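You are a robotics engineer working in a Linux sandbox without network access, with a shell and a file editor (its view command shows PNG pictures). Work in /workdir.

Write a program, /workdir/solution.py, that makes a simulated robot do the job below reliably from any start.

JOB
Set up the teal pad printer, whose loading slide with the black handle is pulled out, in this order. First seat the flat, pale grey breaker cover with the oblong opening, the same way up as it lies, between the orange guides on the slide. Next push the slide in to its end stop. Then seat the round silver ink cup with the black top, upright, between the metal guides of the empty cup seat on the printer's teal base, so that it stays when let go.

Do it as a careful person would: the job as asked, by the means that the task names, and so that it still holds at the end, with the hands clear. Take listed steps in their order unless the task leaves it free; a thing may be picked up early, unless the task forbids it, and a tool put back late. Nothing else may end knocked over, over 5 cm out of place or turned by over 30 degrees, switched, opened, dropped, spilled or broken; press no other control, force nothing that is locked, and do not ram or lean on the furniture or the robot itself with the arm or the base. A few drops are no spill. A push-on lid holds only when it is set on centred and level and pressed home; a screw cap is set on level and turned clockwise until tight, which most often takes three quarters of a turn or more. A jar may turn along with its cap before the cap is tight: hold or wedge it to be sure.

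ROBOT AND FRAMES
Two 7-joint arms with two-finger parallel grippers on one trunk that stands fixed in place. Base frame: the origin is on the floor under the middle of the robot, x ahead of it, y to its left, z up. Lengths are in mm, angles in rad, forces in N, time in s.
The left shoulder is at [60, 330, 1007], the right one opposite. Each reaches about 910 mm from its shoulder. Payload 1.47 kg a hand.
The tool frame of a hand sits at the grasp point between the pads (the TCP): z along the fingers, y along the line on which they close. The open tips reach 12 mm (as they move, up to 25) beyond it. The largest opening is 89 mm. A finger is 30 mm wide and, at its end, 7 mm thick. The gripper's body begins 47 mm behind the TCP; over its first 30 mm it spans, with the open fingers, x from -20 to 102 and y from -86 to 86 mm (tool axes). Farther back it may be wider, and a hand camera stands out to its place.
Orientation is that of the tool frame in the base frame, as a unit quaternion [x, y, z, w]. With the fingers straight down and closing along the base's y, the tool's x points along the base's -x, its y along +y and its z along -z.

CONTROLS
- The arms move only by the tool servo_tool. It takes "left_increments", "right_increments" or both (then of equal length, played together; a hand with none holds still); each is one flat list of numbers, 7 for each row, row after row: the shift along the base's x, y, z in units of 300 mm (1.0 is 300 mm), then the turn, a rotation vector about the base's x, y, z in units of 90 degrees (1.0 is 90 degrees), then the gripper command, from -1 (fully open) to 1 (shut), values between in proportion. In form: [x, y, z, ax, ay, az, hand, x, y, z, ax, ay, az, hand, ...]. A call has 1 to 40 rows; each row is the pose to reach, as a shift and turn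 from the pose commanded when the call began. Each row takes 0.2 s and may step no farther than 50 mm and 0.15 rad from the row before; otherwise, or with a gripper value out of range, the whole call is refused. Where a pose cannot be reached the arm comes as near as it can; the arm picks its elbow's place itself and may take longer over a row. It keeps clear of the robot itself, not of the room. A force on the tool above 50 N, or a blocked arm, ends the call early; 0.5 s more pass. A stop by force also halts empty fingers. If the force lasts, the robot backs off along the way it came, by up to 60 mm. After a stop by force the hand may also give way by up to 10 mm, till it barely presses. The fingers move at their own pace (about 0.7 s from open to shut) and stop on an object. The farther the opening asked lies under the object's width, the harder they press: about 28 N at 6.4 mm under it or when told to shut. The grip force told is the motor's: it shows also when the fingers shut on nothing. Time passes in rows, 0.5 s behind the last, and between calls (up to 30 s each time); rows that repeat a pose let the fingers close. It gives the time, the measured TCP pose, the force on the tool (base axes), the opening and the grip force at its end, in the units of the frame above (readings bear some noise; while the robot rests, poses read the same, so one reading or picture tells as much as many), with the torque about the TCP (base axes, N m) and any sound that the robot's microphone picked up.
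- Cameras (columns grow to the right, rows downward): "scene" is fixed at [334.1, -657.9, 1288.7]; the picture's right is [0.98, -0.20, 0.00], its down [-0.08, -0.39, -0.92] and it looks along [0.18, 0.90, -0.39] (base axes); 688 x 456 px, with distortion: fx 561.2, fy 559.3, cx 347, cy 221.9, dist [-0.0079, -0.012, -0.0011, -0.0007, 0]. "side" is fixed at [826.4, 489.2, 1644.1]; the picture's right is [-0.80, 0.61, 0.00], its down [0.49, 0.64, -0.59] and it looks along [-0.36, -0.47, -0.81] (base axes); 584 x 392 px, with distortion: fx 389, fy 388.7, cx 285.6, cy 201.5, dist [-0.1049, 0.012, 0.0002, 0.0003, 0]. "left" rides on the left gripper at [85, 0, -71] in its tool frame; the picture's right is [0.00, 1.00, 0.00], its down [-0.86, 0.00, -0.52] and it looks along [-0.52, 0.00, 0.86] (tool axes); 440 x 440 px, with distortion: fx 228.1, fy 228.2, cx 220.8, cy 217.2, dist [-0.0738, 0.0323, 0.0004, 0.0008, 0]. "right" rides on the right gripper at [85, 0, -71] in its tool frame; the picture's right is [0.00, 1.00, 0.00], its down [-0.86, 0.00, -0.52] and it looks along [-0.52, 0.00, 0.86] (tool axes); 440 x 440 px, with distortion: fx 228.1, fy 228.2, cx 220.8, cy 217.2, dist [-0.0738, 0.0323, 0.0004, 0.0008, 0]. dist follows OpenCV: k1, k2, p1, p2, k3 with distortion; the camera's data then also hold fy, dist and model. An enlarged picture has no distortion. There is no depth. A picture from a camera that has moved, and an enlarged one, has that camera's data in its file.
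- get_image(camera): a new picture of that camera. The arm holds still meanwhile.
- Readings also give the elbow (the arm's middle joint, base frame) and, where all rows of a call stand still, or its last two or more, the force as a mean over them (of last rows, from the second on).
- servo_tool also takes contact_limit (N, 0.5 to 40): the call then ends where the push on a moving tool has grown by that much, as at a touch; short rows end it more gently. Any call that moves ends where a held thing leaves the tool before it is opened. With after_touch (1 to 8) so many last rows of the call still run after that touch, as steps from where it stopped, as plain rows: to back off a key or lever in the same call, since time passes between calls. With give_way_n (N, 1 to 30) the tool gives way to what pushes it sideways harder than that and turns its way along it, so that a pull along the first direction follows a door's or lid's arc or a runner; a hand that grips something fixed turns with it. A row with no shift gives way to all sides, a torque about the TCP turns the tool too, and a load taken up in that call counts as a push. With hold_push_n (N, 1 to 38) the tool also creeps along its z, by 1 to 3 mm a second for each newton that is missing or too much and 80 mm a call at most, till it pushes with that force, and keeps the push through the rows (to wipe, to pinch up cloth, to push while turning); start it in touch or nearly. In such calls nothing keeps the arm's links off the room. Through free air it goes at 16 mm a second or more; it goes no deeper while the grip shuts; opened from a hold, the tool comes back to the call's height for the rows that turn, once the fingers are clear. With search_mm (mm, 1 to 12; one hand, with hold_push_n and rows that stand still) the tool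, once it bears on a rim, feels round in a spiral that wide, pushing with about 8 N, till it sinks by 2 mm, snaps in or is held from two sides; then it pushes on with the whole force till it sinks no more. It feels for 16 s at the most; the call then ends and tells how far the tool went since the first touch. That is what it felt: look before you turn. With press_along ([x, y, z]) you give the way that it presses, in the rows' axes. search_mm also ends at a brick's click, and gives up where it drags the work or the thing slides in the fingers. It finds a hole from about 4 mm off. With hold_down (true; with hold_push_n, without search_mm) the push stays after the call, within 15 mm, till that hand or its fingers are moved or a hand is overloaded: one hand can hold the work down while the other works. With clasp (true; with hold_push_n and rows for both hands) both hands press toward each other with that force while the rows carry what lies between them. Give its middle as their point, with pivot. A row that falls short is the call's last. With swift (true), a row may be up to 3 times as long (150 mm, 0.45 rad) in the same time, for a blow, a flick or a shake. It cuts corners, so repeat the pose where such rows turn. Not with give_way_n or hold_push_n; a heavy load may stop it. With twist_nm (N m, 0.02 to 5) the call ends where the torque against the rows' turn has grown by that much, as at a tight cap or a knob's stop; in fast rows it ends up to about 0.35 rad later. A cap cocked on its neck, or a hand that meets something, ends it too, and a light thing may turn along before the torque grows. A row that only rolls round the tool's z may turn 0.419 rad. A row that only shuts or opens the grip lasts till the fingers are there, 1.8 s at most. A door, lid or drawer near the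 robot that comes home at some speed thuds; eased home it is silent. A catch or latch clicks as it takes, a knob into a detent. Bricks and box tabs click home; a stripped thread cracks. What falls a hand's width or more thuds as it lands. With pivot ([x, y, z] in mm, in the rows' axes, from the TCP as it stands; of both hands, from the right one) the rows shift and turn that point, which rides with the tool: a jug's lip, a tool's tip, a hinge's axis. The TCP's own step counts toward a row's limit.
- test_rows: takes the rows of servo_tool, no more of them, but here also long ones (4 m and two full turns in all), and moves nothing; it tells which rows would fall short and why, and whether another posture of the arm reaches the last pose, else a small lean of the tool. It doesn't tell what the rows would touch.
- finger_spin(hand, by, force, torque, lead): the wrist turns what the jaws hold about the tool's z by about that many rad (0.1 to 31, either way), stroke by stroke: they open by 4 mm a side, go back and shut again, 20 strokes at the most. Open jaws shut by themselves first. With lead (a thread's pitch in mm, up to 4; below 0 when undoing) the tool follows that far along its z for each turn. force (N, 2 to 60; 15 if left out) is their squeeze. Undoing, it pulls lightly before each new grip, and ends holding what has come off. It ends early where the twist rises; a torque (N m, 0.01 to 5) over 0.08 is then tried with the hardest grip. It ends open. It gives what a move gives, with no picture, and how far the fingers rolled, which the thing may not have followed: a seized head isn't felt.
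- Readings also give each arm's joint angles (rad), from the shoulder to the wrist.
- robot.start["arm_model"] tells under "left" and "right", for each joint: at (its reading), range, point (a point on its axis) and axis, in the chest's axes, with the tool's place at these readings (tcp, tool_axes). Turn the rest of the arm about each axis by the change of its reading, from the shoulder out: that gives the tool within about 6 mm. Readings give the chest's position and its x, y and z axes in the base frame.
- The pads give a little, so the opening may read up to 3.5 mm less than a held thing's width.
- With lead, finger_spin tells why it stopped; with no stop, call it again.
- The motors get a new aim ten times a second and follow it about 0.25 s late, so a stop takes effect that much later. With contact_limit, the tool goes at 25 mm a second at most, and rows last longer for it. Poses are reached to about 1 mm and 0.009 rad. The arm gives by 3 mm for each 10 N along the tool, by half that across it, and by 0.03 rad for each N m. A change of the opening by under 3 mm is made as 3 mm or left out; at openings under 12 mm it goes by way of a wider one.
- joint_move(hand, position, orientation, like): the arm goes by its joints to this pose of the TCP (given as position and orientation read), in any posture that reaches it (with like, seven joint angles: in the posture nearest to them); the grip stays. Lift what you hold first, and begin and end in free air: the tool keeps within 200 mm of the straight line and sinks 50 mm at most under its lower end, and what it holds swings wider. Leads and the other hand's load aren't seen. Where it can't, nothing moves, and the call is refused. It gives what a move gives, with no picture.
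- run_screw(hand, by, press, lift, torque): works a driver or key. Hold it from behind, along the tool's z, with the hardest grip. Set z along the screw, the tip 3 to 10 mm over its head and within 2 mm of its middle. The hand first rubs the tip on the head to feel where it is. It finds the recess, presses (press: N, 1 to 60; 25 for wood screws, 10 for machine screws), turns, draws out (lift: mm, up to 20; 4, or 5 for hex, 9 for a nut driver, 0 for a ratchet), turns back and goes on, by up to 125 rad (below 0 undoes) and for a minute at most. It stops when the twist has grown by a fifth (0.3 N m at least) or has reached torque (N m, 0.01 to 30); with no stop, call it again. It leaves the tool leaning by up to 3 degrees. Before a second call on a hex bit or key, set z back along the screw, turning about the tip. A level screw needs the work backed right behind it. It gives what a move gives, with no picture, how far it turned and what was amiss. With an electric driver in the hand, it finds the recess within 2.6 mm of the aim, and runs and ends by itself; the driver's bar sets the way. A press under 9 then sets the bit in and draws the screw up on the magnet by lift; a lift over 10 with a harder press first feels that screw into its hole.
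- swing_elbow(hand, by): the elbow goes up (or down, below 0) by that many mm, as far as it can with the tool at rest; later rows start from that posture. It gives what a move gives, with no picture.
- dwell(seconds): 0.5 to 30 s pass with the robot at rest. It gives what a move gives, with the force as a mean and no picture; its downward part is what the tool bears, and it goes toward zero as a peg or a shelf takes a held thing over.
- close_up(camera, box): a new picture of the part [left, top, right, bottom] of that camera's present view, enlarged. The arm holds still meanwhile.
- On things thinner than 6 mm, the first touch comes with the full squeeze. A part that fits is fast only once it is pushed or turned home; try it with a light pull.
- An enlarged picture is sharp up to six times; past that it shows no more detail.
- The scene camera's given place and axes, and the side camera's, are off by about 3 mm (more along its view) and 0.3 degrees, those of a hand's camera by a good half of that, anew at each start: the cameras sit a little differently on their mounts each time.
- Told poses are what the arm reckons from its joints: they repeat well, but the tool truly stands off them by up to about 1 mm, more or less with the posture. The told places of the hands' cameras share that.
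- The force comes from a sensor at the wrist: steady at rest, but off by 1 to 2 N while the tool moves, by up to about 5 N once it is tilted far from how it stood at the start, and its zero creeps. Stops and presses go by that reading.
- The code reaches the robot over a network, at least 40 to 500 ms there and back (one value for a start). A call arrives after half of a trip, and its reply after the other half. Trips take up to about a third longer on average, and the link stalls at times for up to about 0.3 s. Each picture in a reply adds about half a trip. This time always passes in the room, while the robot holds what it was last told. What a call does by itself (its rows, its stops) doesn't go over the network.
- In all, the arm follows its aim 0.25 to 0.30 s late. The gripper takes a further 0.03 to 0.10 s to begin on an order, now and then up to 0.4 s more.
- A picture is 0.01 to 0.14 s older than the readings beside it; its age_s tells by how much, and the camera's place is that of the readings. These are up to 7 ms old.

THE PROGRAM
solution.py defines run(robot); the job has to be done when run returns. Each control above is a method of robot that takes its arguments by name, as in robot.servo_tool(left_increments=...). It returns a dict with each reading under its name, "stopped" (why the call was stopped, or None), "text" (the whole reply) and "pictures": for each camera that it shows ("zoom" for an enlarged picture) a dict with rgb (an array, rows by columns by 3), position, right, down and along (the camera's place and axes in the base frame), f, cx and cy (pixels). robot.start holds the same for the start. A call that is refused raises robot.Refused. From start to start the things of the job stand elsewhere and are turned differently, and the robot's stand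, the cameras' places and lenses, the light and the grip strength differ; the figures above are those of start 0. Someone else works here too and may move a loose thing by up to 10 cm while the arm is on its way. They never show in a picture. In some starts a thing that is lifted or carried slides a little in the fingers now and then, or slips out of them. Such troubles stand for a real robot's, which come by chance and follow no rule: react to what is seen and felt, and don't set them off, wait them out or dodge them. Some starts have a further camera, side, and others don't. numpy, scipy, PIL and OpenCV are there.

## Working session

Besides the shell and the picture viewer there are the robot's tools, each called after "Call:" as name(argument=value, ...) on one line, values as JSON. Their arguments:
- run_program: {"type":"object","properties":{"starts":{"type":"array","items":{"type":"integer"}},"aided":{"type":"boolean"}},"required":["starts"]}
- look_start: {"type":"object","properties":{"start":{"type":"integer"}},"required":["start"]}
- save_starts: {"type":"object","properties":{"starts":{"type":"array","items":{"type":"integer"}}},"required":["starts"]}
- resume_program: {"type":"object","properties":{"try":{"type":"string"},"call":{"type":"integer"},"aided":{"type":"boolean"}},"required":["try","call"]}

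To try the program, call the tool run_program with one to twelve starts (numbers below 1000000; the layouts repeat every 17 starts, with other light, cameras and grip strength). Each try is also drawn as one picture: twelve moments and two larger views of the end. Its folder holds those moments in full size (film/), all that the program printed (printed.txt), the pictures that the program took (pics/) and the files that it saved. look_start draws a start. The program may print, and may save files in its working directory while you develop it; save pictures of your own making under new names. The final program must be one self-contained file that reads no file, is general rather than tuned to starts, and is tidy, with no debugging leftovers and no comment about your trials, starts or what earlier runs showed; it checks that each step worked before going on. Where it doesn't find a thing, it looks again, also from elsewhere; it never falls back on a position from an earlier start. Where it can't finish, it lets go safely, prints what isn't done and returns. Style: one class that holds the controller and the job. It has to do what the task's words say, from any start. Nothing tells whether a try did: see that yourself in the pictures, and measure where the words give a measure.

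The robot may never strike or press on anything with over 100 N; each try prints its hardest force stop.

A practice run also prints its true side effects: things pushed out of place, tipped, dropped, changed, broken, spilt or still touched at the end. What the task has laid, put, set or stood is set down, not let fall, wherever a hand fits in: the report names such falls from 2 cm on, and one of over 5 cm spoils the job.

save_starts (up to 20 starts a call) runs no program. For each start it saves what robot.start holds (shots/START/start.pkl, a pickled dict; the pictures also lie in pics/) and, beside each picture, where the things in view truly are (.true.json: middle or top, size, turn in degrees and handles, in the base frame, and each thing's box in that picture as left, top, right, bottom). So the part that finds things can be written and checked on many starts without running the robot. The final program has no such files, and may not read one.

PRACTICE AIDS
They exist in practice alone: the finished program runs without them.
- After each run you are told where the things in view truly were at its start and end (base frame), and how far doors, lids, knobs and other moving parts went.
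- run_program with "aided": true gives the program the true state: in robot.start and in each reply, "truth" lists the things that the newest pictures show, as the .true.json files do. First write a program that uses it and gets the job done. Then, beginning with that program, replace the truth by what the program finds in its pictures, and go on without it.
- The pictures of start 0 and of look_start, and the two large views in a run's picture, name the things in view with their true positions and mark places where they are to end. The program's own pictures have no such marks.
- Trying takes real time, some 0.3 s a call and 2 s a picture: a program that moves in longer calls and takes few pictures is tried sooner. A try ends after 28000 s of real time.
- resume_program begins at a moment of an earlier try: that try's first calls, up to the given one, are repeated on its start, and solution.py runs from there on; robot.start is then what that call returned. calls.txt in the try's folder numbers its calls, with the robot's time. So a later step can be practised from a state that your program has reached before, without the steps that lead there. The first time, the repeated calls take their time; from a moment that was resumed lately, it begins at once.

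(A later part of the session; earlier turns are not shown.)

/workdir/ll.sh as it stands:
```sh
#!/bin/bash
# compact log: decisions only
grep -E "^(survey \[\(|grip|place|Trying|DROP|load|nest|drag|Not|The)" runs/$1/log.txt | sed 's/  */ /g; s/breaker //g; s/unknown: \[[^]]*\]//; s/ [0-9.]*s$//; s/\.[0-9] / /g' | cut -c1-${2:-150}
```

Call:
run_program(starts=[51,52,53,54,55,56,57,58,59])

```text
start 51: the program ran to its end; ended at 167 s after 68 calls; force stops 0; side effects: none; picture: runs/026_start51/film.png
truly, at the start (base frame, mm): blank breaker cover middle [588.0, -148.0, 830.0], turned 98.0 degrees; pad printer fixture top [640.0, 44.0, 876.0], turned -90.0 degrees; pad printer loading slide middle [605.0, 44.0, 872.0], slid to 130.0 (shut 0.0, open 130.0); ink cup middle [519.0, 311.0, 848.0], turned 168.0 degrees; ink cup seat top [780.0, 250.0, 870.0], turned -90.0 degrees; pad printer power switch middle [675.0, -96.0, 905.0], turned to 0.0 degrees (shut 0.0, open 90.0); pad printer print button middle [681.0, -184.0, 905.0], slid to -0.0 (shut 0.0, open 2.0); lens cloth middle [554.0, 548.0, 821.0], its own corners [[476.0, 611.0, 824.0], [491.0, 474.0, 821.0], [628.0, 486.0, 824.0], [613.0, 623.0, 821.0]], 100% lying open; pad printer printing pad middle [770.0, 80.0, 1000.0], slid to -0.0 (shut 0.0, open 70.0)
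truly, at the end (base frame, mm): blank breaker cover middle [772.0, 45.0, 886.0], turned 179.0 degrees; pad printer fixture top [770.0, 44.0, 876.0], turned -90.0 degrees; pad printer loading slide middle [735.0, 44.0, 872.0], slid to -0.0 (shut 0.0, open 130.0); ink cup middle [780.0, 250.0, 898.0], turned 167.0 degrees; ink cup seat top [780.0, 250.0, 870.0], turned -90.0 degrees; lens cloth middle [554.0, 548.0, 821.0], its own corners [[476.0, 611.0, 824.0], [491.0, 474.0, 821.0], [628.0, 486.0, 824.0], [613.0, 623.0, 821.0]], 100% lying open; pad printer print button middle [681.0, -184.0, 905.0], slid to -0.0 (shut 0.0, open 2.0)
truly, parts that move: pad printer loading slide slides from 0 (shut) to 130 (open) mm: 130 at the start, -0 to 130 on the way, -0 at the end; pad printer power switch turns from 0 (shut) to 90 (open) degrees: 0 at the start, 0 to 0 on the way, 0 at the end; pad printer print button slides from 0 (shut) to 2 (open) mm: -0 at the start, -0 to -0 on the way, -0 at the end; pad printer printing pad slides from 0 (shut) to 70 (open) mm: -0 at the start, -0 to -0 on the way, -0 at the end; thirty-two amp unmarked breaker handle turns from -18 (shut) to 18 (open) degrees: -18 at the start, -18 to -18 on the way, -18 at the end; hundred twenty-five amp unmarked breaker handle turns from -18 (shut) to 18 (open) degrees: -18 at the start, -18 to -18 on the way, -18 at the end; sixty-three amp breaker handle turns from -18 (shut) to 18 (open) degrees: -18 at the start, -18 to -18 on the way, -18 at the end
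#68 The printer is set up.

start 52: the program ran to its end; ended at 175 s after 70 calls; force stops 0; side effects: none; picture: runs/026_start52/film.png
truly, at the start (base frame, mm): blank breaker cover middle [636.0, -225.0, 830.0], turned -17.0 degrees; pad printer fixture top [690.0, 94.0, 876.0], turned -90.0 degrees; pad printer loading slide middle [655.0, 94.0, 872.0], slid to 130.0 (shut 0.0, open 130.0); ink cup middle [574.0, 378.0, 848.0], turned 154.0 degrees; ink cup seat top [830.0, 300.0, 870.0], turned -90.0 degrees
truly, at the end (base frame, mm): blank breaker cover middle [823.0, 94.0, 886.0], turned 0.0 degrees; pad printer fixture top [820.0, 94.0, 876.0], turned -90.0 degrees; pad printer loading slide middle [785.0, 94.0, 872.0], slid to -0.0 (shut 0.0, open 130.0); ink cup middle [831.0, 299.0, 898.0], turned 154.0 degrees; ink cup seat top [830.0, 300.0, 870.0], turned -90.0 degrees; lens cloth middle [604.0, 598.0, 821.0], its own corners [[526.0, 661.0, 824.0], [541.0, 524.0, 821.0], [678.0, 536.0, 824.0], [663.0, 673.0, 821.0]], 100% lying open
truly, parts that move: pad printer loading slide slides from 0 (shut) to 130 (open) mm: 130 at the start, -0 to 130 on the way, -0 at the end; pad printer power switch turns from 0 (shut) to 90 (open) degrees: 0 at the start, 0 to 0 on the way, 0 at the end; pad printer print button slides from 0 (shut) to 2 (open) mm: -0 at the start, -0 to -0 on the way, -0 at the end; pad printer printing pad slides from 0 (shut) to 70 (open) mm: -0 at the start, -0 to -0 on the way, -0 at the end; thirty-two amp unmarked breaker handle turns from -18 (shut) to 18 (open) degrees: -18 at the start, -18 to -18 on the way, -18 at the end; hundred twenty-five amp unmarked breaker handle turns from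 -18 (shut) to 18 (open) degrees: -18 at the start, -18 to -18 on the way, -18 at the end; sixty-three amp breaker handle turns from -18 (shut) to 18 (open) degrees: -18 at the start, -18 to -18 on the way, -18 at the end
#70 The printer is set up.

start 53: the program ran to its end; ended at 157 s after 59 calls; force stops 0; side effects: none; picture: runs/026_start53/film.png
truly, at the start (base frame, mm): blank breaker cover middle [574.0, -308.0, 830.0], turned 14.0 degrees; pad printer fixture top [640.0, -6.0, 876.0], turned -90.0 degrees; pad printer loading slide middle [605.0, -6.0, 872.0], slid to 130.0 (shut 0.0, open 130.0); ink cup middle [483.0, -82.0, 848.0], turned -92.0 degrees; ink cup seat top [780.0, 200.0, 870.0], turned -90.0 degrees
truly, at the end (base frame, mm): blank breaker cover middle [771.0, -6.0, 886.0], turned 0.0 degrees; pad printer fixture top [770.0, -6.0, 876.0], turned -90.0 degrees; pad printer loading slide middle [735.0, -6.0, 872.0], slid to -0.0 (shut 0.0, open 130.0); ink cup middle [781.0, 199.0, 898.0], turned -92.0 degrees; ink cup seat top [780.0, 200.0, 870.0], turned -90.0 degrees; lens cloth middle [554.0, 498.0, 821.0], its own corners [[476.0, 561.0, 824.0], [491.0, 424.0, 821.0], [628.0, 436.0, 824.0], [613.0, 573.0, 821.0]], 100% lying open; pad printer print button middle [681.0, -234.0, 905.0], slid to -0.0 (shut 0.0, open 2.0); pad printer power switch middle [675.0, -146.0, 905.0], turned to 0.0 degrees (shut 0.0, open 90.0); thirty-two amp unmarked breaker handle middle [741.0, 313.0, 893.0], turned to -18.0 degrees (shut -18.0, open 18.0); hundred twenty-five amp unmarked breaker handle middle [741.0, 423.0, 893.0], turned to -18.0 degrees (shut -18.0, open 18.0)
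truly, parts that move: pad printer loading slide slides from 0 (shut) to 130 (open) mm: 130 at the start, -0 to 130 on the way, -0 at the end; pad printer print button slides from 0 (shut) to 2 (open) mm: -0 at the start, -0 to -0 on the way, -0 at the end; pad printer power switch turns from 0 (shut) to 90 (open) degrees: 0 at the start, 0 to 0 on the way, 0 at the end; pad printer printing pad slides from 0 (shut) to 70 (open) mm: -0 at the start, -0 to -0 on the way, -0 at the end; thirty-two amp unmarked breaker handle turns from -18 (shut) to 18 (open) degrees: -18 at the start, -18 to -18 on the way, -18 at the end; hundred twenty-five amp unmarked breaker handle turns from -18 (shut) to 18 (open) degrees: -18 at the start, -18 to -18 on the way, -18 at the end; sixty-three amp breaker handle turns from -18 (shut) to 18 (open) degrees: -18 at the start, -18 to -18 on the way, -18 at the end
#59 The printer is set up.

start 54: the program ran to its end; ended at 185 s after 79 calls; force stops 0; side effects: none; picture: runs/026_start54/film.png
truly, at the start (base frame, mm): blank breaker cover middle [543.0, -93.0, 830.0], turned 122.0 degrees; pad printer fixture top [640.0, 44.0, 876.0], turned -90.0 degrees; pad printer loading slide middle [605.0, 44.0, 872.0], slid to 130.0 (shut 0.0, open 130.0); ink cup middle [493.0, 371.0, 848.0], turned 4.0 degrees; ink cup seat top [780.0, 250.0, 870.0], turned -90.0 degrees; pad printer power switch middle [675.0, -96.0, 905.0], turned to 0.0 degrees (shut 0.0, open 90.0); pad printer print button middle [681.0, -184.0, 905.0], slid to -0.0 (shut 0.0, open 2.0)
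truly, at the end (base frame, mm): blank breaker cover middle [772.0, 45.0, 886.0], turned -180.0 degrees; pad printer fixture top [770.0, 44.0, 876.0], turned -90.0 degrees; pad printer loading slide middle [735.0, 44.0, 872.0], slid to 0.0 (shut 0.0, open 130.0); ink cup middle [781.0, 249.0, 898.0], turned -5.0 degrees; ink cup seat top [780.0, 250.0, 870.0], turned -90.0 degrees; lens cloth middle [554.0, 548.0, 821.0], its own corners [[476.0, 611.0, 824.0], [491.0, 474.0, 821.0], [628.0, 486.0, 824.0], [613.0, 623.0, 821.0]], 100% lying open; pad printer print button middle [681.0, -184.0, 905.0], slid to -0.0 (shut 0.0, open 2.0); thirty-two amp unmarked breaker handle middle [741.0, 368.0, 893.0], turned to -18.0 degrees (shut -18.0, open 18.0); hundred twenty-five amp unmarked breaker handle middle [741.0, 478.0, 893.0], turned to -18.0 degrees (shut -18.0, open 18.0)
truly, parts that move: pad printer loading slide slides from 0 (shut) to 130 (open) mm: 130 at the start, -0 to 130 on the way, 0 at the end; pad printer power switch turns from 0 (shut) to 90 (open) degrees: 0 at the start, 0 to 0 on the way, 0 at the end; pad printer print button slides from 0 (shut) to 2 (open) mm: -0 at the start, -0 to -0 on the way, -0 at the end; pad printer printing pad slides from 0 (shut) to 70 (open) mm: -0 at the start, -0 to -0 on the way, -0 at the end; thirty-two amp unmarked breaker handle turns from -18 (shut) to 18 (open) degrees: -18 at the start, -18 to -18 on the way, -18 at the end; hundred twenty-five amp unmarked breaker handle turns from -18 (shut) to 18 (open) degrees: -18 at the start, -18 to -18 on the way, -18 at the end; laser marker mark button slides from 0 (shut) to 2 (open) mm: -0 at the start, -0 to -0 on the way, -0 at the end; sixty-three amp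 breaker handle turns from -18 (shut) to 18 (open) degrees: -18 at the start, -18 to -18 on the way, -18 at the end
#61 Trying to seat the ink cup: the ink cup slipped out of the fingers
#79 The printer is set up.

start 55: the program ran to its end; ended at 162 s after 67 calls; force stops 0; side effects: none; picture: runs/026_start55/film.png
truly, at the start (base frame, mm): blank breaker cover middle [618.0, -102.0, 830.0], turned -41.0 degrees; pad printer fixture top [690.0, 94.0, 876.0], turned -90.0 degrees; pad printer loading slide middle [655.0, 94.0, 872.0], slid to 130.0 (shut 0.0, open 130.0); ink cup middle [539.0, 353.0, 848.0], turned -5.0 degrees; ink cup seat top [830.0, 300.0, 870.0], turned -90.0 degrees; pad printer power switch middle [725.0, -46.0, 905.0], turned to 0.0 degrees (shut 0.0, open 90.0); pad printer print button middle [731.0, -134.0, 905.0], slid to -0.0 (shut 0.0, open 2.0)
truly, at the end (base frame, mm): blank breaker cover middle [822.0, 94.0, 886.0], turned 0.0 degrees; pad printer loading slide middle [785.0, 94.0, 872.0], slid to -0.0 (shut 0.0, open 130.0); ink cup middle [831.0, 299.0, 898.0], turned -5.0 degrees; ink cup seat top [830.0, 300.0, 870.0], turned -90.0 degrees; lens cloth middle [604.0, 598.0, 821.0], its own corners [[526.0, 661.0, 824.0], [541.0, 524.0, 821.0], [678.0, 536.0, 824.0], [663.0, 673.0, 821.0]], 100% lying open
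truly, parts that move: pad printer loading slide slides from 0 (shut) to 130 (open) mm: 130 at the start, -0 to 130 on the way, -0 at the end; pad printer power switch turns from 0 (shut) to 90 (open) degrees: 0 at the start, 0 to 0 on the way, 0 at the end; pad printer print button slides from 0 (shut) to 2 (open) mm: -0 at the start, -0 to -0 on the way, -0 at the end; pad printer printing pad slides from 0 (shut) to 70 (open) mm: -0 at the start, -0 to -0 on the way, -0 at the end; thirty-two amp unmarked breaker handle turns from -18 (shut) to 18 (open) degrees: -18 at the start, -18 to -18 on the way, -18 at the end; hundred twenty-five amp unmarked breaker handle turns from -18 (shut) to 18 (open) degrees: -18 at the start, -18 to -18 on the way, -18 at the end; sixty-three amp breaker handle turns from -18 (shut) to 18 (open) degrees: -18 at the start, -18 to -18 on the way, -18 at the end
#67 The printer is set up.

start 56: the program ran to its end; ended at 151 s after 57 calls; force stops 0; side effects: none; picture: runs/026_start56/film.png
truly, at the start (base frame, mm): blank breaker cover middle [541.0, -315.0, 830.0], turned -177.0 degrees; pad printer fixture top [640.0, 44.0, 876.0], turned -90.0 degrees; pad printer loading slide middle [605.0, 44.0, 872.0], slid to 130.0 (shut 0.0, open 130.0); ink cup middle [508.0, 177.0, 848.0], turned -29.0 degrees; ink cup seat top [780.0, 250.0, 870.0], turned -90.0 degrees; pad printer power switch middle [675.0, -96.0, 905.0], turned to 0.0 degrees (shut 0.0, open 90.0); pad printer print button middle [681.0, -184.0, 905.0], slid to -0.0 (shut 0.0, open 2.0)
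truly, at the end (base frame, mm): blank breaker cover middle [770.0, 45.0, 886.0], turned 0.0 degrees; pad printer fixture top [770.0, 44.0, 876.0], turned -90.0 degrees; pad printer loading slide middle [735.0, 44.0, 872.0], slid to 0.0 (shut 0.0, open 130.0); ink cup middle [781.0, 250.0, 898.0], turned -29.0 degrees; ink cup seat top [780.0, 250.0, 870.0], turned -90.0 degrees; lens cloth middle [554.0, 548.0, 821.0], its own corners [[476.0, 611.0, 824.0], [491.0, 474.0, 821.0], [628.0, 486.0, 824.0], [613.0, 623.0, 821.0]], 100% lying open; pad printer print button middle [681.0, -184.0, 905.0], slid to -0.0 (shut 0.0, open 2.0)
truly, parts that move: pad printer loading slide slides from 0 (shut) to 130 (open) mm: 130 at the start, 0 to 130 on the way, 0 at the end; pad printer power switch turns from 0 (shut) to 90 (open) degrees: 0 at the start, 0 to 0 on the way, 0 at the end; pad printer print button slides from 0 (shut) to 2 (open) mm: -0 at the start, -0 to -0 on the way, -0 at the end; pad printer printing pad slides from 0 (shut) to 70 (open) mm: -0 at the start, -0 to -0 on the way, -0 at the end
#57 The printer is set up.

start 57: the program ran to its end; ended at 231 s after 91 calls; force stops 0; side effects: none; picture: runs/026_start57/film.png
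truly, at the start (base frame, mm): blank breaker cover middle [549.0, -189.0, 830.0], turned 71.0 degrees; pad printer fixture top [640.0, 44.0, 876.0], turned -90.0 degrees; pad printer loading slide middle [605.0, 44.0, 872.0], slid to 130.0 (shut 0.0, open 130.0); ink cup middle [552.0, 392.0, 848.0], turned 103.0 degrees; ink cup seat top [780.0, 250.0, 870.0], turned -90.0 degrees; pad printer power switch middle [675.0, -96.0, 905.0], turned to 0.0 degrees (shut 0.0, open 90.0); pad printer print button middle [681.0, -184.0, 905.0], slid to -0.0 (shut 0.0, open 2.0)
truly, at the end (base frame, mm): blank breaker cover middle [772.0, 45.0, 886.0], turned 0.0 degrees; pad printer fixture top [770.0, 44.0, 876.0], turned -90.0 degrees; pad printer loading slide middle [735.0, 44.0, 872.0], slid to -0.0 (shut 0.0, open 130.0); ink cup middle [781.0, 250.0, 898.0], turned 101.0 degrees; ink cup seat top [780.0, 250.0, 870.0], turned -90.0 degrees; lens cloth middle [554.0, 548.0, 821.0], its own corners [[476.0, 611.0, 824.0], [491.0, 474.0, 821.0], [628.0, 486.0, 824.0], [613.0, 623.0, 821.0]], 100% lying open; pad printer print button middle [681.0, -184.0, 905.0], slid to -0.0 (shut 0.0, open 2.0); thirty-two amp unmarked breaker handle middle [741.0, 387.0, 893.0], turned to -18.0 degrees (shut -18.0, open 18.0)
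truly, parts that move: pad printer loading slide slides from 0 (shut) to 130 (open) mm: 130 at the start, -0 to 130 on the way, -0 at the end; pad printer power switch turns from 0 (shut) to 90 (open) degrees: 0 at the start, 0 to 0 on the way, 0 at the end; pad printer print button slides from 0 (shut) to 2 (open) mm: -0 at the start, -0 to -0 on the way, -0 at the end; pad printer printing pad slides from 0 (shut) to 70 (open) mm: -0 at the start, -0 to -0 on the way, -0 at the end; thirty-two amp unmarked breaker handle turns from -18 (shut) to 18 (open) degrees: -18 at the start, -18 to -18 on the way, -18 at the end; hundred twenty-five amp unmarked breaker handle turns from -18 (shut) to 18 (open) degrees: -18 at the start, -18 to -18 on the way, -18 at the end; sixty-three amp breaker handle turns from -18 (shut) to 18 (open) degrees: -18 at the start, -18 to -18 on the way, -18 at the end
#16 Trying to seat the breaker cover: a finger touched something on its way round the breaker cover
#54 Trying to seat the breaker cover: the breaker cover stopped 5 mm over its place
#91 The printer is set up.

start 58: the program ran to its end; ended at 173 s after 79 calls; force stops 0; side effects: none; picture: runs/026_start58/film.png
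truly, at the start (base frame, mm): blank breaker cover middle [547.0, -177.0, 830.0], turned 126.0 degrees; pad printer fixture top [640.0, -6.0, 876.0], turned -90.0 degrees; pad printer loading slide middle [605.0, -6.0, 872.0], slid to 130.0 (shut 0.0, open 130.0); ink cup middle [486.0, 224.0, 848.0], turned -66.0 degrees; ink cup seat top [780.0, 200.0, 870.0], turned -90.0 degrees; pad printer power switch middle [675.0, -146.0, 905.0], turned to 0.0 degrees (shut 0.0, open 90.0); pad printer print button middle [681.0, -234.0, 905.0], slid to -0.0 (shut 0.0, open 2.0); thirty-two amp unmarked breaker handle middle [741.0, 309.0, 893.0], turned to -18.0 degrees (shut -18.0, open 18.0); lens cloth middle [554.0, 498.0, 821.0], its own corners [[476.0, 561.0, 824.0], [491.0, 424.0, 821.0], [628.0, 436.0, 824.0], [613.0, 573.0, 821.0]], 100% lying open; unmarked circuit breaker middle [750.0, 309.0, 852.0], turned -92.0 degrees; pad printer printing pad middle [770.0, 30.0, 1000.0], slid to -0.0 (shut 0.0, open 70.0); hundred twenty-five amp unmarked breaker handle middle [741.0, 419.0, 893.0], turned to -18.0 degrees (shut -18.0, open 18.0)
truly, at the end (base frame, mm): blank breaker cover middle [772.0, -5.0, 886.0], turned -180.0 degrees; pad printer fixture top [770.0, -6.0, 876.0], turned -90.0 degrees; pad printer loading slide middle [735.0, -6.0, 872.0], slid to -0.0 (shut 0.0, open 130.0); ink cup middle [781.0, 201.0, 898.0], turned -66.0 degrees; ink cup seat top [780.0, 200.0, 870.0], turned -90.0 degrees; lens cloth middle [554.0, 498.0, 821.0], its own corners [[476.0, 561.0, 824.0], [491.0, 424.0, 821.0], [628.0, 436.0, 824.0], [613.0, 573.0, 821.0]], 100% lying open; pad printer print button middle [681.0, -234.0, 905.0], slid to -0.0 (shut 0.0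, open 2.0); pad printer power switch middle [675.0, -146.0, 905.0], turned to 0.0 degrees (shut 0.0, open 90.0); thirty-two amp unmarked breaker handle middle [741.0, 309.0, 893.0], turned to -18.0 degrees (shut -18.0, open 18.0); hundred twenty-five amp unmarked breaker handle middle [741.0, 419.0, 893.0], turned to -18.0 degrees (shut -18.0, open 18.0)
truly, parts that move: pad printer loading slide slides from 0 (shut) to 130 (open) mm: 130 at the start, -0 to 130 on the way, -0 at the end; pad printer power switch turns from 0 (shut) to 90 (open) degrees: 0 at the start, 0 to 0 on the way, 0 at the end; pad printer print button slides from 0 (shut) to 2 (open) mm: -0 at the start, -0 to -0 on the way, -0 at the end; thirty-two amp unmarked breaker handle turns from -18 (shut) to 18 (open) degrees: -18 at the start, -18 to -18 on the way, -18 at the end; pad printer printing pad slides from 0 (shut) to 70 (open) mm: -0 at the start, -0 to -0 on the way, -0 at the end; hundred twenty-five amp unmarked breaker handle turns from -18 (shut) to 18 (open) degrees: -18 at the start, -18 to -18 on the way, -18 at the end; sixty-three amp breaker handle turns from -18 (shut) to 18 (open) degrees: -18 at the start, -18 to -18 on the way, -18 at the end
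#79 The printer is set up.

start 59: the program ran to its end; ended at 139 s after 54 calls; force stops 0; side effects: none; picture: runs/026_start59/film.png
truly, at the start (base frame, mm): blank breaker cover middle [562.0, -128.0, 830.0], turned -4.0 degrees; pad printer fixture top [640.0, -6.0, 876.0], turned -90.0 degrees; pad printer loading slide middle [605.0, -6.0, 872.0], slid to 130.0 (shut 0.0, open 130.0); ink cup middle [575.0, 229.0, 848.0], turned -112.0 degrees; ink cup seat top [780.0, 200.0, 870.0], turned -90.0 degrees; pad printer power switch middle [675.0, -146.0, 905.0], turned to 0.0 degrees (shut 0.0, open 90.0); pad printer print button middle [681.0, -234.0, 905.0], slid to -0.0 (shut 0.0, open 2.0)
truly, at the end (base frame, mm): blank breaker cover middle [770.0, -6.0, 886.0], turned 0.0 degrees; pad printer loading slide middle [735.0, -6.0, 872.0], slid to -0.0 (shut 0.0, open 130.0); ink cup middle [780.0, 200.0, 898.0], turned -112.0 degrees; ink cup seat top [780.0, 200.0, 870.0], turned -90.0 degrees; lens cloth middle [554.0, 498.0, 821.0], its own corners [[476.0, 561.0, 824.0], [491.0, 424.0, 821.0], [628.0, 436.0, 824.0], [613.0, 573.0, 821.0]], 100% lying open; pad printer print button middle [681.0, -234.0, 905.0], slid to -0.0 (shut 0.0, open 2.0); pad printer power switch middle [675.0, -146.0, 905.0], turned to 0.0 degrees (shut 0.0, open 90.0); thirty-two amp unmarked breaker handle middle [741.0, 357.0, 893.0], turned to -18.0 degrees (shut -18.0, open 18.0); hundred twenty-five amp unmarked breaker handle middle [741.0, 467.0, 893.0], turned to -18.0 degrees (shut -18.0, open 18.0)
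truly, parts that move: pad printer loading slide slides from 0 (shut) to 130 (open) mm: 130 at the start, -0 to 130 on the way, -0 at the end; pad printer power switch turns from 0 (shut) to 90 (open) degrees: 0 at the start, 0 to 0 on the way, 0 at the end; pad printer print button slides from 0 (shut) to 2 (open) mm: -0 at the start, -0 to -0 on the way, -0 at the end; pad printer printing pad slides from 0 (shut) to 70 (open) mm: -0 at the start, -0 to -0 on the way, -0 at the end; thirty-two amp unmarked breaker handle turns from -18 (shut) to 18 (open) degrees: -18 at the start, -18 to -18 on the way, -18 at the end; hundred twenty-five amp unmarked breaker handle turns from -18 (shut) to 18 (open) degrees: -18 at the start, -18 to -18 on the way, -18 at the end; sixty-three amp breaker handle turns from -18 (shut) to 18 (open) degrees: -18 at the start, -18 to -18 on the way, -18 at the end
#54 The printer is set up.
```

```bash
cd /workdir && sed -n 1,130p runs/026_start57/log.txt | sed 's/  */ /g; s/ J \[[^]]*\]//' | cut -c1-200
```

```text
 #1 4.9s r n21 ( 377.8 -279.4 1119.1 | f 59.9 t 16.8) err 0.1 0.003 w88.7 F [0.3, -0.4, 0.1] e1266 
 #2 7.8s r n11 ( 380.3 -359.8 1129.8 | f 0.2 t 24.7) err 0.4 0.006 w88.7 F [0.1, -0.2, -0.3] e1236 
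 #3 12.7s l n21 ( 388.1 112.8 1119.4 | f -67.4 t 22.1) err 0.4 0.004 w88.7 F [-0.3, 0.5, 0.2] e1284 
 #4 16.0s l n13 ( 420.4 60.5 1109.9 | f -0.2 t 34.8) err 0.6 0.007 w88.7 F [-1.2, 1.5, -1.7] e1287 
 #5 look 1 left
survey [('breaker cover', '( 546.6 -190.4 818.6 | 70.8)', 0.2), ('ink cup', '( 548.4 391.5 818.8 | 0.2)', 0.3)] unknown: [] G[77 77 41 41 40 41 44 41] C[97 66 29 25 25 43 - 0] K[96 24 45 26 - - 12 16]
route left [('( 566.9 113.5 984.4 | f 0.2 t 40.0)', 76)] 0.1s
 #6 23.5s l n7 ( 566.7 114.2 984.3 | f 0.5 t 39.9) err 0.7 0.010 w88.7 F [-1.4, 1.9, -1.7] e1302 
 #7 look 2 left
nest True ( 637.4 43.3 874.5 | 0.2) G[81 | 81 81 43 26 26 25]
survey [] unknown: [] C[-] K[-] 0.0s
grip 48 right ( -0.0 -4.6 24.4 | f 90.0 t 15.0) ( 542.3 -188.9 843.0 | f -19.2 t 15.0) 1.3s
route left [('( 380.0 360.0 1130.0 | f -0.0 t 25.0)', 75)] 0.1s
 #8 27.9s l n10 ( 379.4 359.1 1129.9 | f -0.2 t 25.3) err 1.1 0.008 w88.7 F [-0.8, 1.2, -1.5] e1228 
route right [('( 525.2 -182.9 910.6 | f -19.2 t 15.0)', 57)] 0.1s
 #9 30.6s r n9 ( 525.4 -182.9 910.7 | f -19.2 t 15.1) err 0.2 0.003 w88.7 F [-0.1, -0.3, -0.3] e1300 
 #10 look 3 right
survey [('breaker cover', '( 549.4 -190.3 818.0 | 70.5)', 0.2)] unknown: [] C[100] K[-] 0.0s
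grip 39 right ( -0.0 -4.6 24.4 | f 90.0 t 15.0) ( 545.1 -188.8 842.4 | f -19.5 t 15.0) 1.5s
 #11 33.4s r n2 ( 527.6 -182.8 909.8 | f -19.7 t 15.1) err 0.5 0.004 w88.7 F [-0.3, -0.1, -0.2] e1299 
 #12 37.5s r n19 ( 542.4 -188.0 855.2 | f -19.6 t 15.1) err 13.1 0.003 4 w88.7 F [0.1, -0.9, 1.4] e1287 stopped in row 17 (right hand): the force on the tool changed by as much as was asked; the comma
 #13 39.8s r n8 ( 524.2 -181.6 922.5 | f -19.7 t 15.1) err 1.0 0.003 w88.7 F [0.0, -0.4, 0.0] e1301 
route right [('( 380.0 -360.0 1130.0 | f -0.0 t 25.0)', 70)] 0.1s
 #14 42.4s r n9 ( 380.3 -360.1 1130.0 | f 0.4 t 25.1) err 0.3 0.006 w88.7 F [0.1, -0.3, -0.2] e1235 
route left [('( 567.2 113.1 984.5 | f 0.2 t 40.0)', 76)] 0.1s
 #15 45.1s l n10 ( 567.0 112.6 984.4 | f 0.2 t 39.9) err 0.5 0.004 w88.7 F [-1.7, 1.7, -1.8] e1301 
 #16 look 4 left
nest True ( 637.3 43.6 874.9 | 0.3) G[79 | 79 79 41 26 26 25]
survey [] unknown: [] C[-] K[-] 0.0s
Trying to seat the breaker cover: a finger touched something on its way round the breaker cover
grip 58 right ( -0.0 -4.6 24.4 | f 90.0 t 15.0) ( 545.1 -188.8 842.4 | f -19.5 t 15.0) 1.3s
route left [('( 380.0 360.0 1130.0 | f -0.0 t 25.0)', 75)] 0.1s
 #17 49.6s l n10 ( 379.6 360.0 1130.2 | f -0.1 t 25.4) err 0.4 0.007 w88.7 F [-0.7, 0.9, -0.9] e1230 
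route right [('( 528.0 -182.8 910.0 | f -19.5 t 15.0)', 57)] 0.1s
 #18 52.2s r n9 ( 527.5 -182.5 910.6 | f -19.5 t 15.2) err 0.8 0.005 w88.7 F [0.2, -0.2, -0.3] e1299 
 #19 look 5 right
survey [('breaker cover', '( 556.3 -102.6 817.0 | 72.6)', 0.2)] unknown: [] C[7 100 7 16 - 4 16 9 -] K[-] 1.1s
grip 236 right ( -0.0 -47.4 24.4 | f 90.0 t 15.0) ( 601.6 -116.8 841.4 | f 162.6 t 15.0) 0.7s
route right [('( 584.3 -111.4 909.0 | f 162.6 t 15.0)', 29)] 0.1s
 #20 59.2s r n21 ( 565.1 -137.2 909.1 | f 97.9 t 4.2) err 1.2 0.002 w88.7 F [0.3, -0.2, 0.3] e1265 
 #21 62.3s r n12 ( 584.0 -111.0 909.2 | f 162.6 t 15.5) err 0.5 0.008 w88.7 F [-0.2, -0.4, 0.0] e1269 
 #22 look 6 right
survey [('breaker cover', '( 555.6 -101.0 817.5 | 72.8)', 0.4)] unknown: [] C[100] K[-] 0.0s
grip 240 right ( -0.0 -47.4 24.4 | f 90.0 t 15.0) ( 600.9 -115.0 841.9 | f 162.8 t 15.0) 0.6s
 #23 64.2s r n2 ( 583.5 -110.5 909.4 | f 162.6 t 14.6) err 0.8 0.009 w88.7 F [0.0, -0.3, -0.1] e1267 
 #24 68.7s r n19 ( 601.1 -113.8 841.9 | f 162.9 t 15.2) err 1.3 0.005 4 w88.7 F [-0.3, -0.3, 0.1] e1241 
 #25 look 7 right
survey [('breaker cover', '( 555.9 -101.4 817.2 | 72.8)', 0.1)] unknown: [] C[100] K[-] 0.0s
 #26 70.3s r n3 ( 600.9 -113.9 842.2 | f 163.0 t 15.3) err 0.4 0.003 w75.1 F [0.1, -0.3, 0.1] e1242 
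 #27 72.1s r n5 ( 600.6 -114.1 853.9 | f 162.9 t 15.4) err 0.5 0.003 10 w75.1 F [0.1, -0.3, -0.7] e1247 
place ( 528.0 -147.0 818.5 | -179.8) False 0.3s
route right [('( 526.5 -170.2 855.2 | f 162.9 t 15.4)', 15), ('( 478.8 -270.3 855.2 | f -89.7 t 15.2)', 22), ('( 526.3 -100.2 855.2 | f -89.7 t 15.2)', 22)] 7.0s
 #28 81.2s r n6 ( 526.0 -170.5 854.8 | f 162.9 t 15.3) err 0.7 0.002 w75.1 F [0.0, -0.3, -0.5] e1287 
 #29 86.1s r n21 ( 501.6 -224.1 855.4 | f 26.5 t 15.4) err 1.2 0.003 w75.1 F [0.2, 0.2, -0.5] e1270 
 #30 90.4s r n18 ( 478.8 -270.8 855.0 | f -89.6 t 14.9) err 0.5 0.006 w75.1 F [-0.2, -0.5, -0.8] e1299 
 #31 93.0s r n10 ( 526.1 -99.8 855.0 | f -89.9 t 15.4) err 0.4 0.005 w75.1 F [0.0, -0.3, -0.9] e1276 
 #32 look 8 right
load ( 526.3 -146.9 829.9 | -179.5) in tool [52.1 -0.1 11.7] C[100 | 100 100 100 100 100 100]
place ( 528.0 -147.0 818.5 | -179.8) False 0.3s
 #33 95.0s r n2 ( 527.4 -100.0 855.8 | f -89.9 t 15.4) err 0.6 0.006 w75.1 F [-0.2, -0.2, -0.7] e1275 
 #34 97.5s r n10 ( 528.8 -100.1 842.2 | f -90.4 t 15.4) err 6.6 0.004 4 w75.1 F [0.1, -0.4, 0.0] e1272 stopped in row 9 (right hand): the force on the tool changed by as much as was asked; the command
 #35 99.0s r n3 ( 528.9 -100.1 842.2 | f -90.4 t 15.4) err 0.1 0.000 w85.3 F [0.0, -0.5, 0.0] e1272 
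 #36 100.8s r n6 ( 527.9 -107.8 868.8 | f -90.4 t 15.4) err 1.0 0.000 w85.3 F [0.0, -0.1, 0.0] e1280 
 #37 look 9 right
survey [('breaker cover', '( 528.6 -147.3 817.3 | 180.0)', 0.3)] unknown: [] C[100] K[0] 0.0s
grip 61 right ( -0.0 -4.6 24.4 | f 90.0 t 15.0) ( 528.6 -142.8 841.7 | f -90.0 t 15.0) 1.2s
 #38 103.6s r n3 ( 528.0 -107.4 869.0 | f -90.4 t 15.0) err 0.5 0.010 w88.7 F [0.3, -0.3, -0.1] e1280 
route right [('( 528.6 -124.7 909.3 | f -90.0 t 15.0)', 19)] 0.1s
 #39 105.5s r n6 ( 529.0 -125.2 910.2 | f -90.1 t 14.6) err 1.1 0.007 w88.7 F [0.4, -0.1, 0.0] e1272 
 #40 look 10 right
survey [('breaker cover', '( 528.7 -149.2 817.7 | 179.9)', 0.2)] unknown: [] C[100] K[-] 0.0s
grip 56 right ( -0.0 -4.6 24.4 | f 90.0 t 15.0) ( 528.7 -144.6 842.1 | f -90.1 t 15.0) 1.1s
 #41 108.0s r n2 ( 528.6 -126.2 908.8 | f -90.2 t 15.2) err 1.0 0.004 w88.7 F [0.3, -0.3, 0.2] e1270 
 #42 112.5s r n19 ( 528.7 -144.7 842.0 | f -90.1 t 15.0) err 0.1 0.003 4 w88.7 F [0.4, -0.1, 0.5] e1261 
 #43 look 11 right
survey [('breaker cover', '( 529.0 -149.0 817.6 | 179.9)', 0.3)] unknown: [] C[87] K[-] 0.0s
 #44 114.4s r n3 ( 529.0 -144.5 842.5 | f -90.3 t 14.9) err 0.6 0.003 w75.1 F [-0.3, -0.2, 2.2] e1261 
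 #45 116.1s r n5 ( 528.8 -144.5 854.0 | f -90.2 t 14.7) err 0.5 0.004 10 w75.1 F [0.2, -0.3, -0.6] e1265 
place ( 637.3 43.6 874.9 | 0.3) True 0.3s
route right [('( 528.8 -144.5 854.0 | f 90.3 t 15.0)', 19), ('( 528.8 -144.5 939.3 | f 90.3 t 15.0)', 21), ('( 589.8 9.2 939.3 | f 90.3 t 15.0)', 16), ('( 637.8 9.4 923.3 | f 90.3 t 15.0)', 0)] 1.9s
 #46 123.1s r n21 ( 528.5 -145.0 854.4 | f 43.5 t 15.3) err 0.7 0.006 w75.1 F [0.2, -0.7, -0.4] e1287 
 #47 125.4s r n8 ( 529.3 -144.4 853.8 | f 90.4 t 14.6) err 0.5 0.006 w75.1 F [-0.2, -0.3, -0.7] e1270 
 #48 127.3s r n6 ( 528.4 -144.7 939.4 | f 90.1 t 15.0) err 0.5 0.007 w75.1 F [0.4, -0.4, -0.6] e1292 
 #49 130.0s r n10 ( 589.7 10.1 938.9 | f 90.2 t 14.9) err 1.0 0.002 w75.1 F [0.0, -0.5, -0.7] e1222 
 #50 133.1s r n12 ( 637.6 8.9 923.9 | f 90.2 t 14.9) err 0.8 0.002 7 w75.1 F [0.1, 0.1, -0.7] e1186 
 #51 look 12 right
load ( 637.8 13.1 898.8 | 0.2) in tool [-2.4 0.3 25.3] C[69 | 69 69 69 69 69 69]
nest True ( 640.1 45.0 873.0 | -0.1) G[56 | 56 56 34 34 32 30]
place ( 640.1 45.0 873.0 | -0.1) True 0.3s
 #52 136.2s r n7 ( 640.3 41.0 915.6 | f 90.2 t 15.3) err 0.6 0.009 w74.8 F [0.4, -0.3, -0.6] e1169 
 #53 138.6s r n12 ( 640.5 41.7 902.9 | f 89.8 t 15.4) err 12.9 0.009 4 w74.8 F [0.4, -0.1, 0.8] e1167 stopped in row 9 (right hand): the force on the tool changed by as much as was asked; the commande
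 #54 140.1s r n4 ( 640.1 39.9 916.2 | f 90.4 t 14.2) err 0.9 0.014 w74.8 F [-0.1, -0.2, -0.7] e1168 
Trying to seat the breaker cover: the breaker cover stopped 5 mm over its place
place ( 640.1 45.0 873.0 | -0.1) True 0.2s
route right [('( 640.0 10.8 922.1 | f 90.0 t 14.9)', -1)] 0.6s
 #55 143.1s r n7 ( 639.6 11.1 921.9 | f 89.8 t 15.0) err 0.5 0.005 7 w74.8 F [-0.1, -0.3, -0.6] e1185 
 #56 look 13 right
load ( 639.6 15.0 893.3 | -0.2 lean 1.0 to 68) in tool [-3.6 0.3 28.6] C[79 | 79 79 79 79 79 79]
nest True ( 640.3 44.9 872.9 | -0.1) G[58 | 58 58 38 32 32 30]
place ( 640.3 44.9 872.9 | -0.1) True 0.3s
 #57 145.9s r n6 ( 640.1 40.5 919.5 | f 89.8 t 15.5) err 0.1 0.007 w74.8 F [-0.5, -0.4, -0.7] e1174 
 #58 148.6s r n12 ( 641.0 40.6 902.2 | f 89.8 t 15.8) err 8.8 0.002 4 w74.8 F [-0.2, -0.7, 0.5] e1168 stopped in row 11 (right hand): the force on the tool changed by as much as was asked; the command
 #59 150.1s r n3 ( 640.3 40.1 902.2 | f 89.8 t 15.8) err 0.9 0.000 w85.3 F [0.1, -0.2, 0.2] e1170 
 #60 152.1s r n6 ( 640.2 32.7 929.0 | f 89.8 t 15.8) err 0.3 0.000 w85.3 F [0.3, -0.3, 0.1] e1178 
 #61 look 14 right
survey [('breaker cover', '( 641.0 45.3 873.4 | -0.3)', 0.3)] unknown: [] C[98] K[-] 0.0s
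nest True ( 640.2 45.3 872.8 | -0.1) G[91 | 85 85 55 37 31 28]
route right [('( 592.2 32.6 929.0 | f 89.8 t 15.8)', 11), ('( 380.0 -360.0 1130.0 | f -0.0 t 25.0)', 19)] 1.1s
 #62 154.8s r n3 ( 592.0 32.3 928.7 | f 89.8 t 15.8) err 0.4 0.000 w85.3 F [0.3, -0.4, 0.1] e1215 
 #63 158.7s r n16 ( 379.8 -359.7 1129.8 | f 0.2 t 25.2) err 0.4 0.005 w85.3 F [0.1, -0.6, 0.0] e1216 
 #64 160.6s l n3 ( 380.0 360.3 1130.2 | f -0.0 t 25.0) err 0.0 0.000 w0.0 F [-0.8, 1.0, -1.5] e1231 
route left [('( 451.2 45.8 934.9 | f -90.1 t 0.0)', 28)] 0.1s
 #65 164.9s l n18 ( 450.9 45.2 934.6 | f -89.8 t 0.2) err 0.7 0.006 w0.0 F [0.0, 0.0, -0.1] e1295 
 #66 167.3s l n8 ( 451.2 46.3 900.0 | f -90.3 t 0.1) err 0.6 0.004 5 w0.0 F [-0.1, 0.2, -0.3] e1292 
 #67 175.8s l n39 ( 563.1 45.7 900.2 | f -90.3 t 0.4) err 0.3 0.007 8 w0.0 F [-0.5, 0.1, -0.3] e1253 
 #68 178.9s l n15 ( 592.3 45.1 899.8 | f -90.3 t 0.3) err 12.1 0.005 8 w0.0 F [-1.3, 0.1, 0.1] e1235 stopped in row 13 (left hand): the force on the tool changed by as much as was asked; the commanded
 #69 180.4s l n4 ( 580.2 45.3 900.2 | f -90.3 t 0.3) err 0.4 0.000 w0.0 F [-0.2, 0.1, -0.1] e1244 
 #70 182.1s l n5 ( 580.8 46.2 944.7 | f -90.3 t 0.3) err 1.2 0.000 w0.0 F [-0.1, 0.0, -0.3] e1250 
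 #71 184.0s l n3 ( 580.9 46.2 944.6 | f -90.3 t 0.3) err 0.1 0.000 w88.7 F [-0.2, 0.2, 0.0] e1250 
route left [('( 567.2 113.1 984.5 | f 0.2 t 40.0)', 39)] 0.1s
 #72 188.8s l n20 ( 566.8 112.3 984.7 | f 0.1 t 40.0) err 0.9 0.001 w88.7 F [-1.2, 1.7, -1.9] e1302 
 #73 look 15 left
nest True ( 766.9 43.8 875.4 | 0.4) G[75 | 75 75 36 29 28 26]
survey [('breaker cover', '( 769.0 43.8 875.0 | -0.0)', 0.3)] unknown: [] C[80] K[-] 0.0s
grip 9 left ( 0.0 0.0 38.0 | f -0.0 t 30.0) ( 548.4 391.5 856.8 | f 0.2 t 30.0) 3.1s
 #74 193.8s l n3 ( 566.7 112.3 984.4 | f 0.1 t 39.9) err 0.3 0.002 w81.5 F [-1.3, 2.0, -2.1] e1302 
route left [('( 513.4 391.5 917.4 | f 0.2 t 30.0)', 33)] 0.1s
 #75 196.3s l n9 ( 513.7 391.3 917.5 | f 0.1 t 30.1) err 0.4 0.005 w81.5 F [-1.0, 1.5, -1.5] e1297 
 #76 swing_elbow left [513.6, 391.6, 917.5] [0.4, -0.3, -0.6, 2.7, -0.2, 0.2, -0.0] [41.9, 371.2, 1300.9] None
 #77 look 16 left
```

View /workdir/runs/026_start57/film.png

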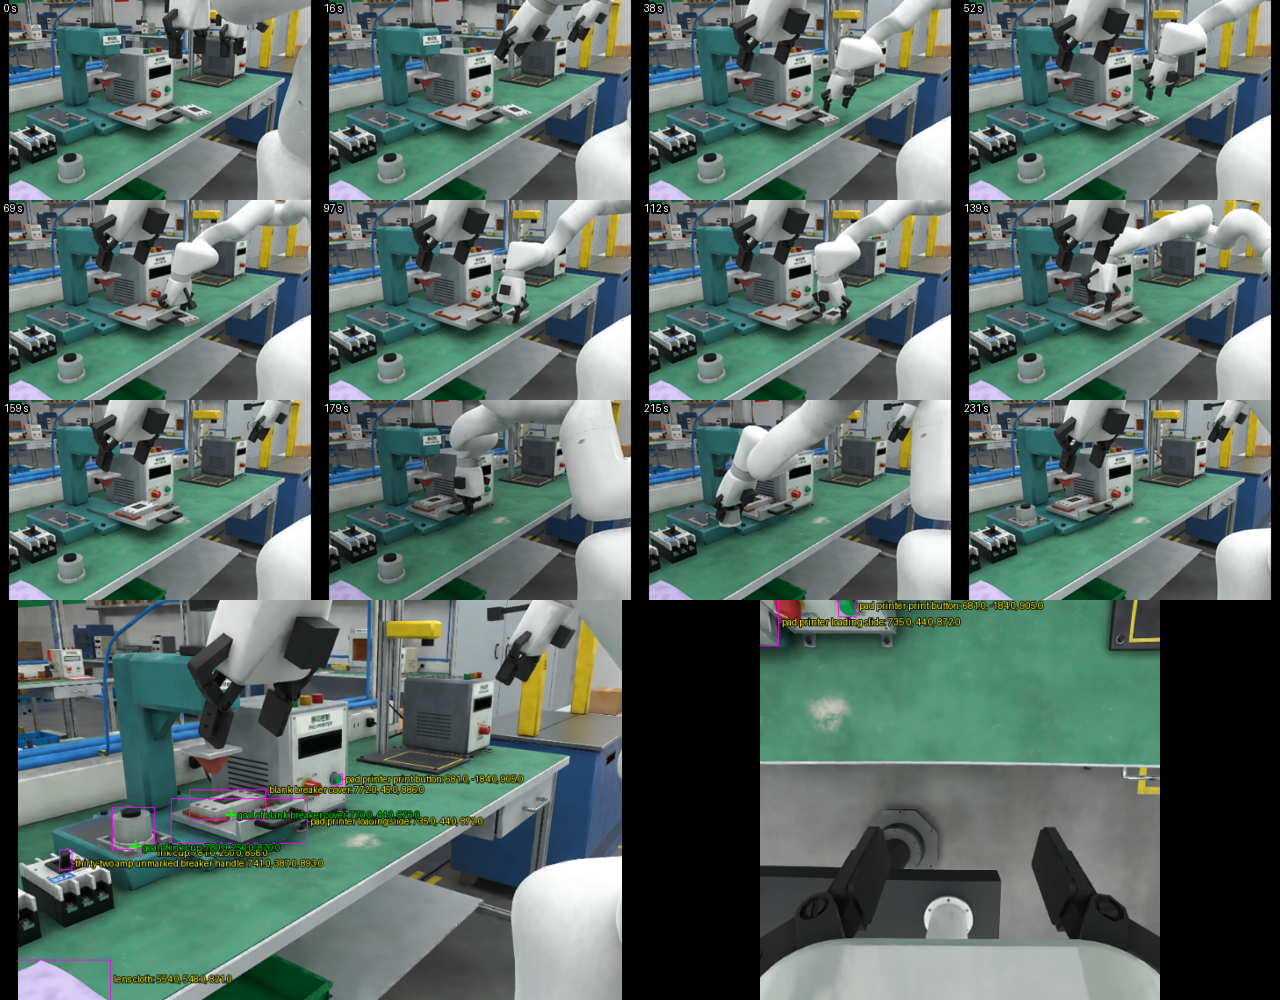

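```bash
cd /workdir && ./ll.sh 025_start46 170 | head -20; grep -E "^survey|look" runs/025_start46/log.txt | sed 's/  */ /g' | cut -c1-160 | head -20; cat t2.py t10.py t11.py vt.py lk.py
```

```text
Trying to seat the ink cup: the ink cup is nowhere to be seen
Trying to seat the ink cup: the ink cup is nowhere to be seen
Trying to seat the ink cup: the ink cup is nowhere to be seen
Trying to seat the ink cup: the ink cup is nowhere to be seen
Trying to seat the ink cup: the ink cup is nowhere to be seen
Trying to seat the ink cup: the ink cup is nowhere to be seen
Trying to seat the ink cup: the ink cup is nowhere to be seen
Trying to seat the ink cup: the ink cup is nowhere to be seen
Trying to seat the ink cup: the ink cup is nowhere to be seen
Trying to seat the ink cup: the ink cup is nowhere to be seen
Trying to seat the ink cup: the ink cup is nowhere to be seen
Trying to seat the ink cup: the ink cup is nowhere to be seen
Not done: seat the ink cup
 #1 look 1 left
survey [] unknown: ['ink cup'] K[31 | 66 62 60 56 54 51] 2.0s
 #2 look 2 right
survey [] unknown: ['ink cup'] K[7 | 43 38 38 37 37 36] 2.2s
 #4 look 3 left
survey [] unknown: ['ink cup'] K[17 | 62 58 58 45 44 42] 1.9s
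 #7 look 4 right
survey [] unknown: ['ink cup'] K[22 | 43 43 38 38 38 36] 2.2s
 #8 look 5 left
survey [] unknown: ['ink cup'] K[24 | 58 55 54 51 49 46] 1.9s
 #10 look 6 right
survey [] unknown: ['ink cup'] K[16 | 43 42 42 40 39 39] 1.1s
 #13 look 7 left
survey [] unknown: ['ink cup'] K[31 | 55 53 50 44 44 41] 1.8s
 #14 look 8 left
survey [] unknown: ['ink cup'] K[28 | 53 51 48 44 40 40] 1.9s
 #15 look 9 right
survey [] unknown: ['ink cup'] K[30 | 41 40 38 37 36 36] 2.0s
 #17 look 10 left
survey [] unknown: ['ink cup'] K[20 | 54 49 48 47 45 43] 1.7s
import os,sys; os.environ['DEVOUT']='1'
from plan_t import *
import pickle
def restore(run,n):
    v,printer,nests,where,held,st=pickle.load(open(f'runs/{run}/look{n:02d}.pkl','rb')); v['layers']=channels(v)
    r=R(); r.start=st; j=PrinterSetup(r); j.printer=printer; j.nests=nests; j.where=where; return j,v
if __name__=='__main__':
  for n in (9,10,11,12,13,14,15,16):
    j,v=restore('011_start11',n); j.survey(v,sought=COVER)
    if COVER['name'] in j.where: j.best_grip(COVER,j.where[COVER['name']])
  for n in (5,7,8):
    j,v=restore('011_start9',n); j.survey(v,sought=COVER)
  for n in (5,7,8):
    j,v=restore('011_start8',n); j.survey(v,sought=COVER)
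    if COVER['name'] in j.where: j.best_grip(COVER,j.where[COVER['name']])
import os,sys; os.environ['DEVOUT']='1'
from t2 import *
for run,ns in (('023_start41',range(18,25)),('020_start37',range(25,30,2)),('020_start39',range(25,30,2)),('022_start38',range(1,9)),('023_start37',range(36,39))):
  for n in ns:
    j,v=restore(run,n); j.loose=[CUP]; j.leans={COVER['name']:0}
    if not run.startswith('022') or n==1: j.where.pop(CUP['name'],None)
    j.survey(v,sought=CUP)
import os,sys; os.environ['DEVOUT']='1'
import vt
from t2 import *
from mont import mont
ims=[]
for run,n in (('023_start37',14),('023_start37',15),('019_start39',7)):
    j,v=restore(run,n); j.leans={}; j.nests[COVER['name']]=j.printer; j.measure_nest(v,COVER,.9)
    ims.append(vt.overlay(v,COVER['nest'],j.nests[COVER['name']],j.solids(),k=1.3))
mont(ims,3,'v/a.png')
"""offline vision tests"""
import time,sys,pickle,json,glob
exec(open('src/a_geometry.py').read()); exec(open('src/b_shapes.py').read()); exec(open('src/c_vision.py').read())
from mont import mont
def look(run,n):
    v,printer,nests,where,held,st=pickle.load(open(f'runs/{run}/look{n:02d}.pkl','rb')); v['layers']=channels(v); return v,printer,nests,where,held,st
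def overlay(v,edges,pose,boxes=(),k=2,im=None):
    if im is None: im=cv2.resize(np.ascontiguousarray(v['rgb'][:,:,::-1]),None,fx=k,fy=k,interpolation=cv2.INTER_CUBIC)
    s=edges(apply(inv(pose),v['position']),lean(pose)>70)
    seen,miss,slope,pixel,found=match_edges(v,s,pose,0.5,boxes)
    u=project(v,apply(pose,s[:,:3]))
    good=found&(abs(miss)<2*np.hypot(.4*pixel,.3))
    for i,g in zip(seen,good):
        cv2.circle(im,tuple(np.int32(np.round(((u[i]+.5)*k-.5)*16))),20,(255,0,0) if g else (0,0,255),-1,cv2.LINE_AA,4)
    return im
def crop(v,im,pose,k,r=50):
    u=np.nan_to_num(project(v,apply(pose,[0,0,20])),nan=220)*k; im=cv2.copyMakeBorder(im,r*k,r*k,r*k,r*k,0); x,y=u.astype(int); return im[y:y+2*r*k,x:x+2*r*k]
def fmt(p): 
    return '(%6.1f %6.1f %6.1f | yaw %6.1f lean %4.1f toward %4.0f)'%(*p[:3,3],yaw_of(p),lean(p),np.degrees(np.arctan2(p[1,2],p[0,2])))
"""python3 lk.py RUN out cols k n1 n2 ... : looks with overlays of what was believed AFTER the look"""
import sys,pickle,glob,cv2,numpy as np
from mont import mont
run,out,cols,k=sys.argv[1],sys.argv[2],int(sys.argv[3]),float(sys.argv[4])
ns=sys.argv[5:] or [f[-6:-4] for f in sorted(glob.glob(f'runs/{run}/look*.pkl'))]
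ims=[cv2.resize(np.ascontiguousarray(pickle.load(open(f'runs/{run}/look{int(n):02d}.pkl','rb'))[0]['rgb'][:,:,::-1]),None,fx=k,fy=k,interpolation=cv2.INTER_CUBIC) for n in ns]
mont(ims,cols,out,ns)
```

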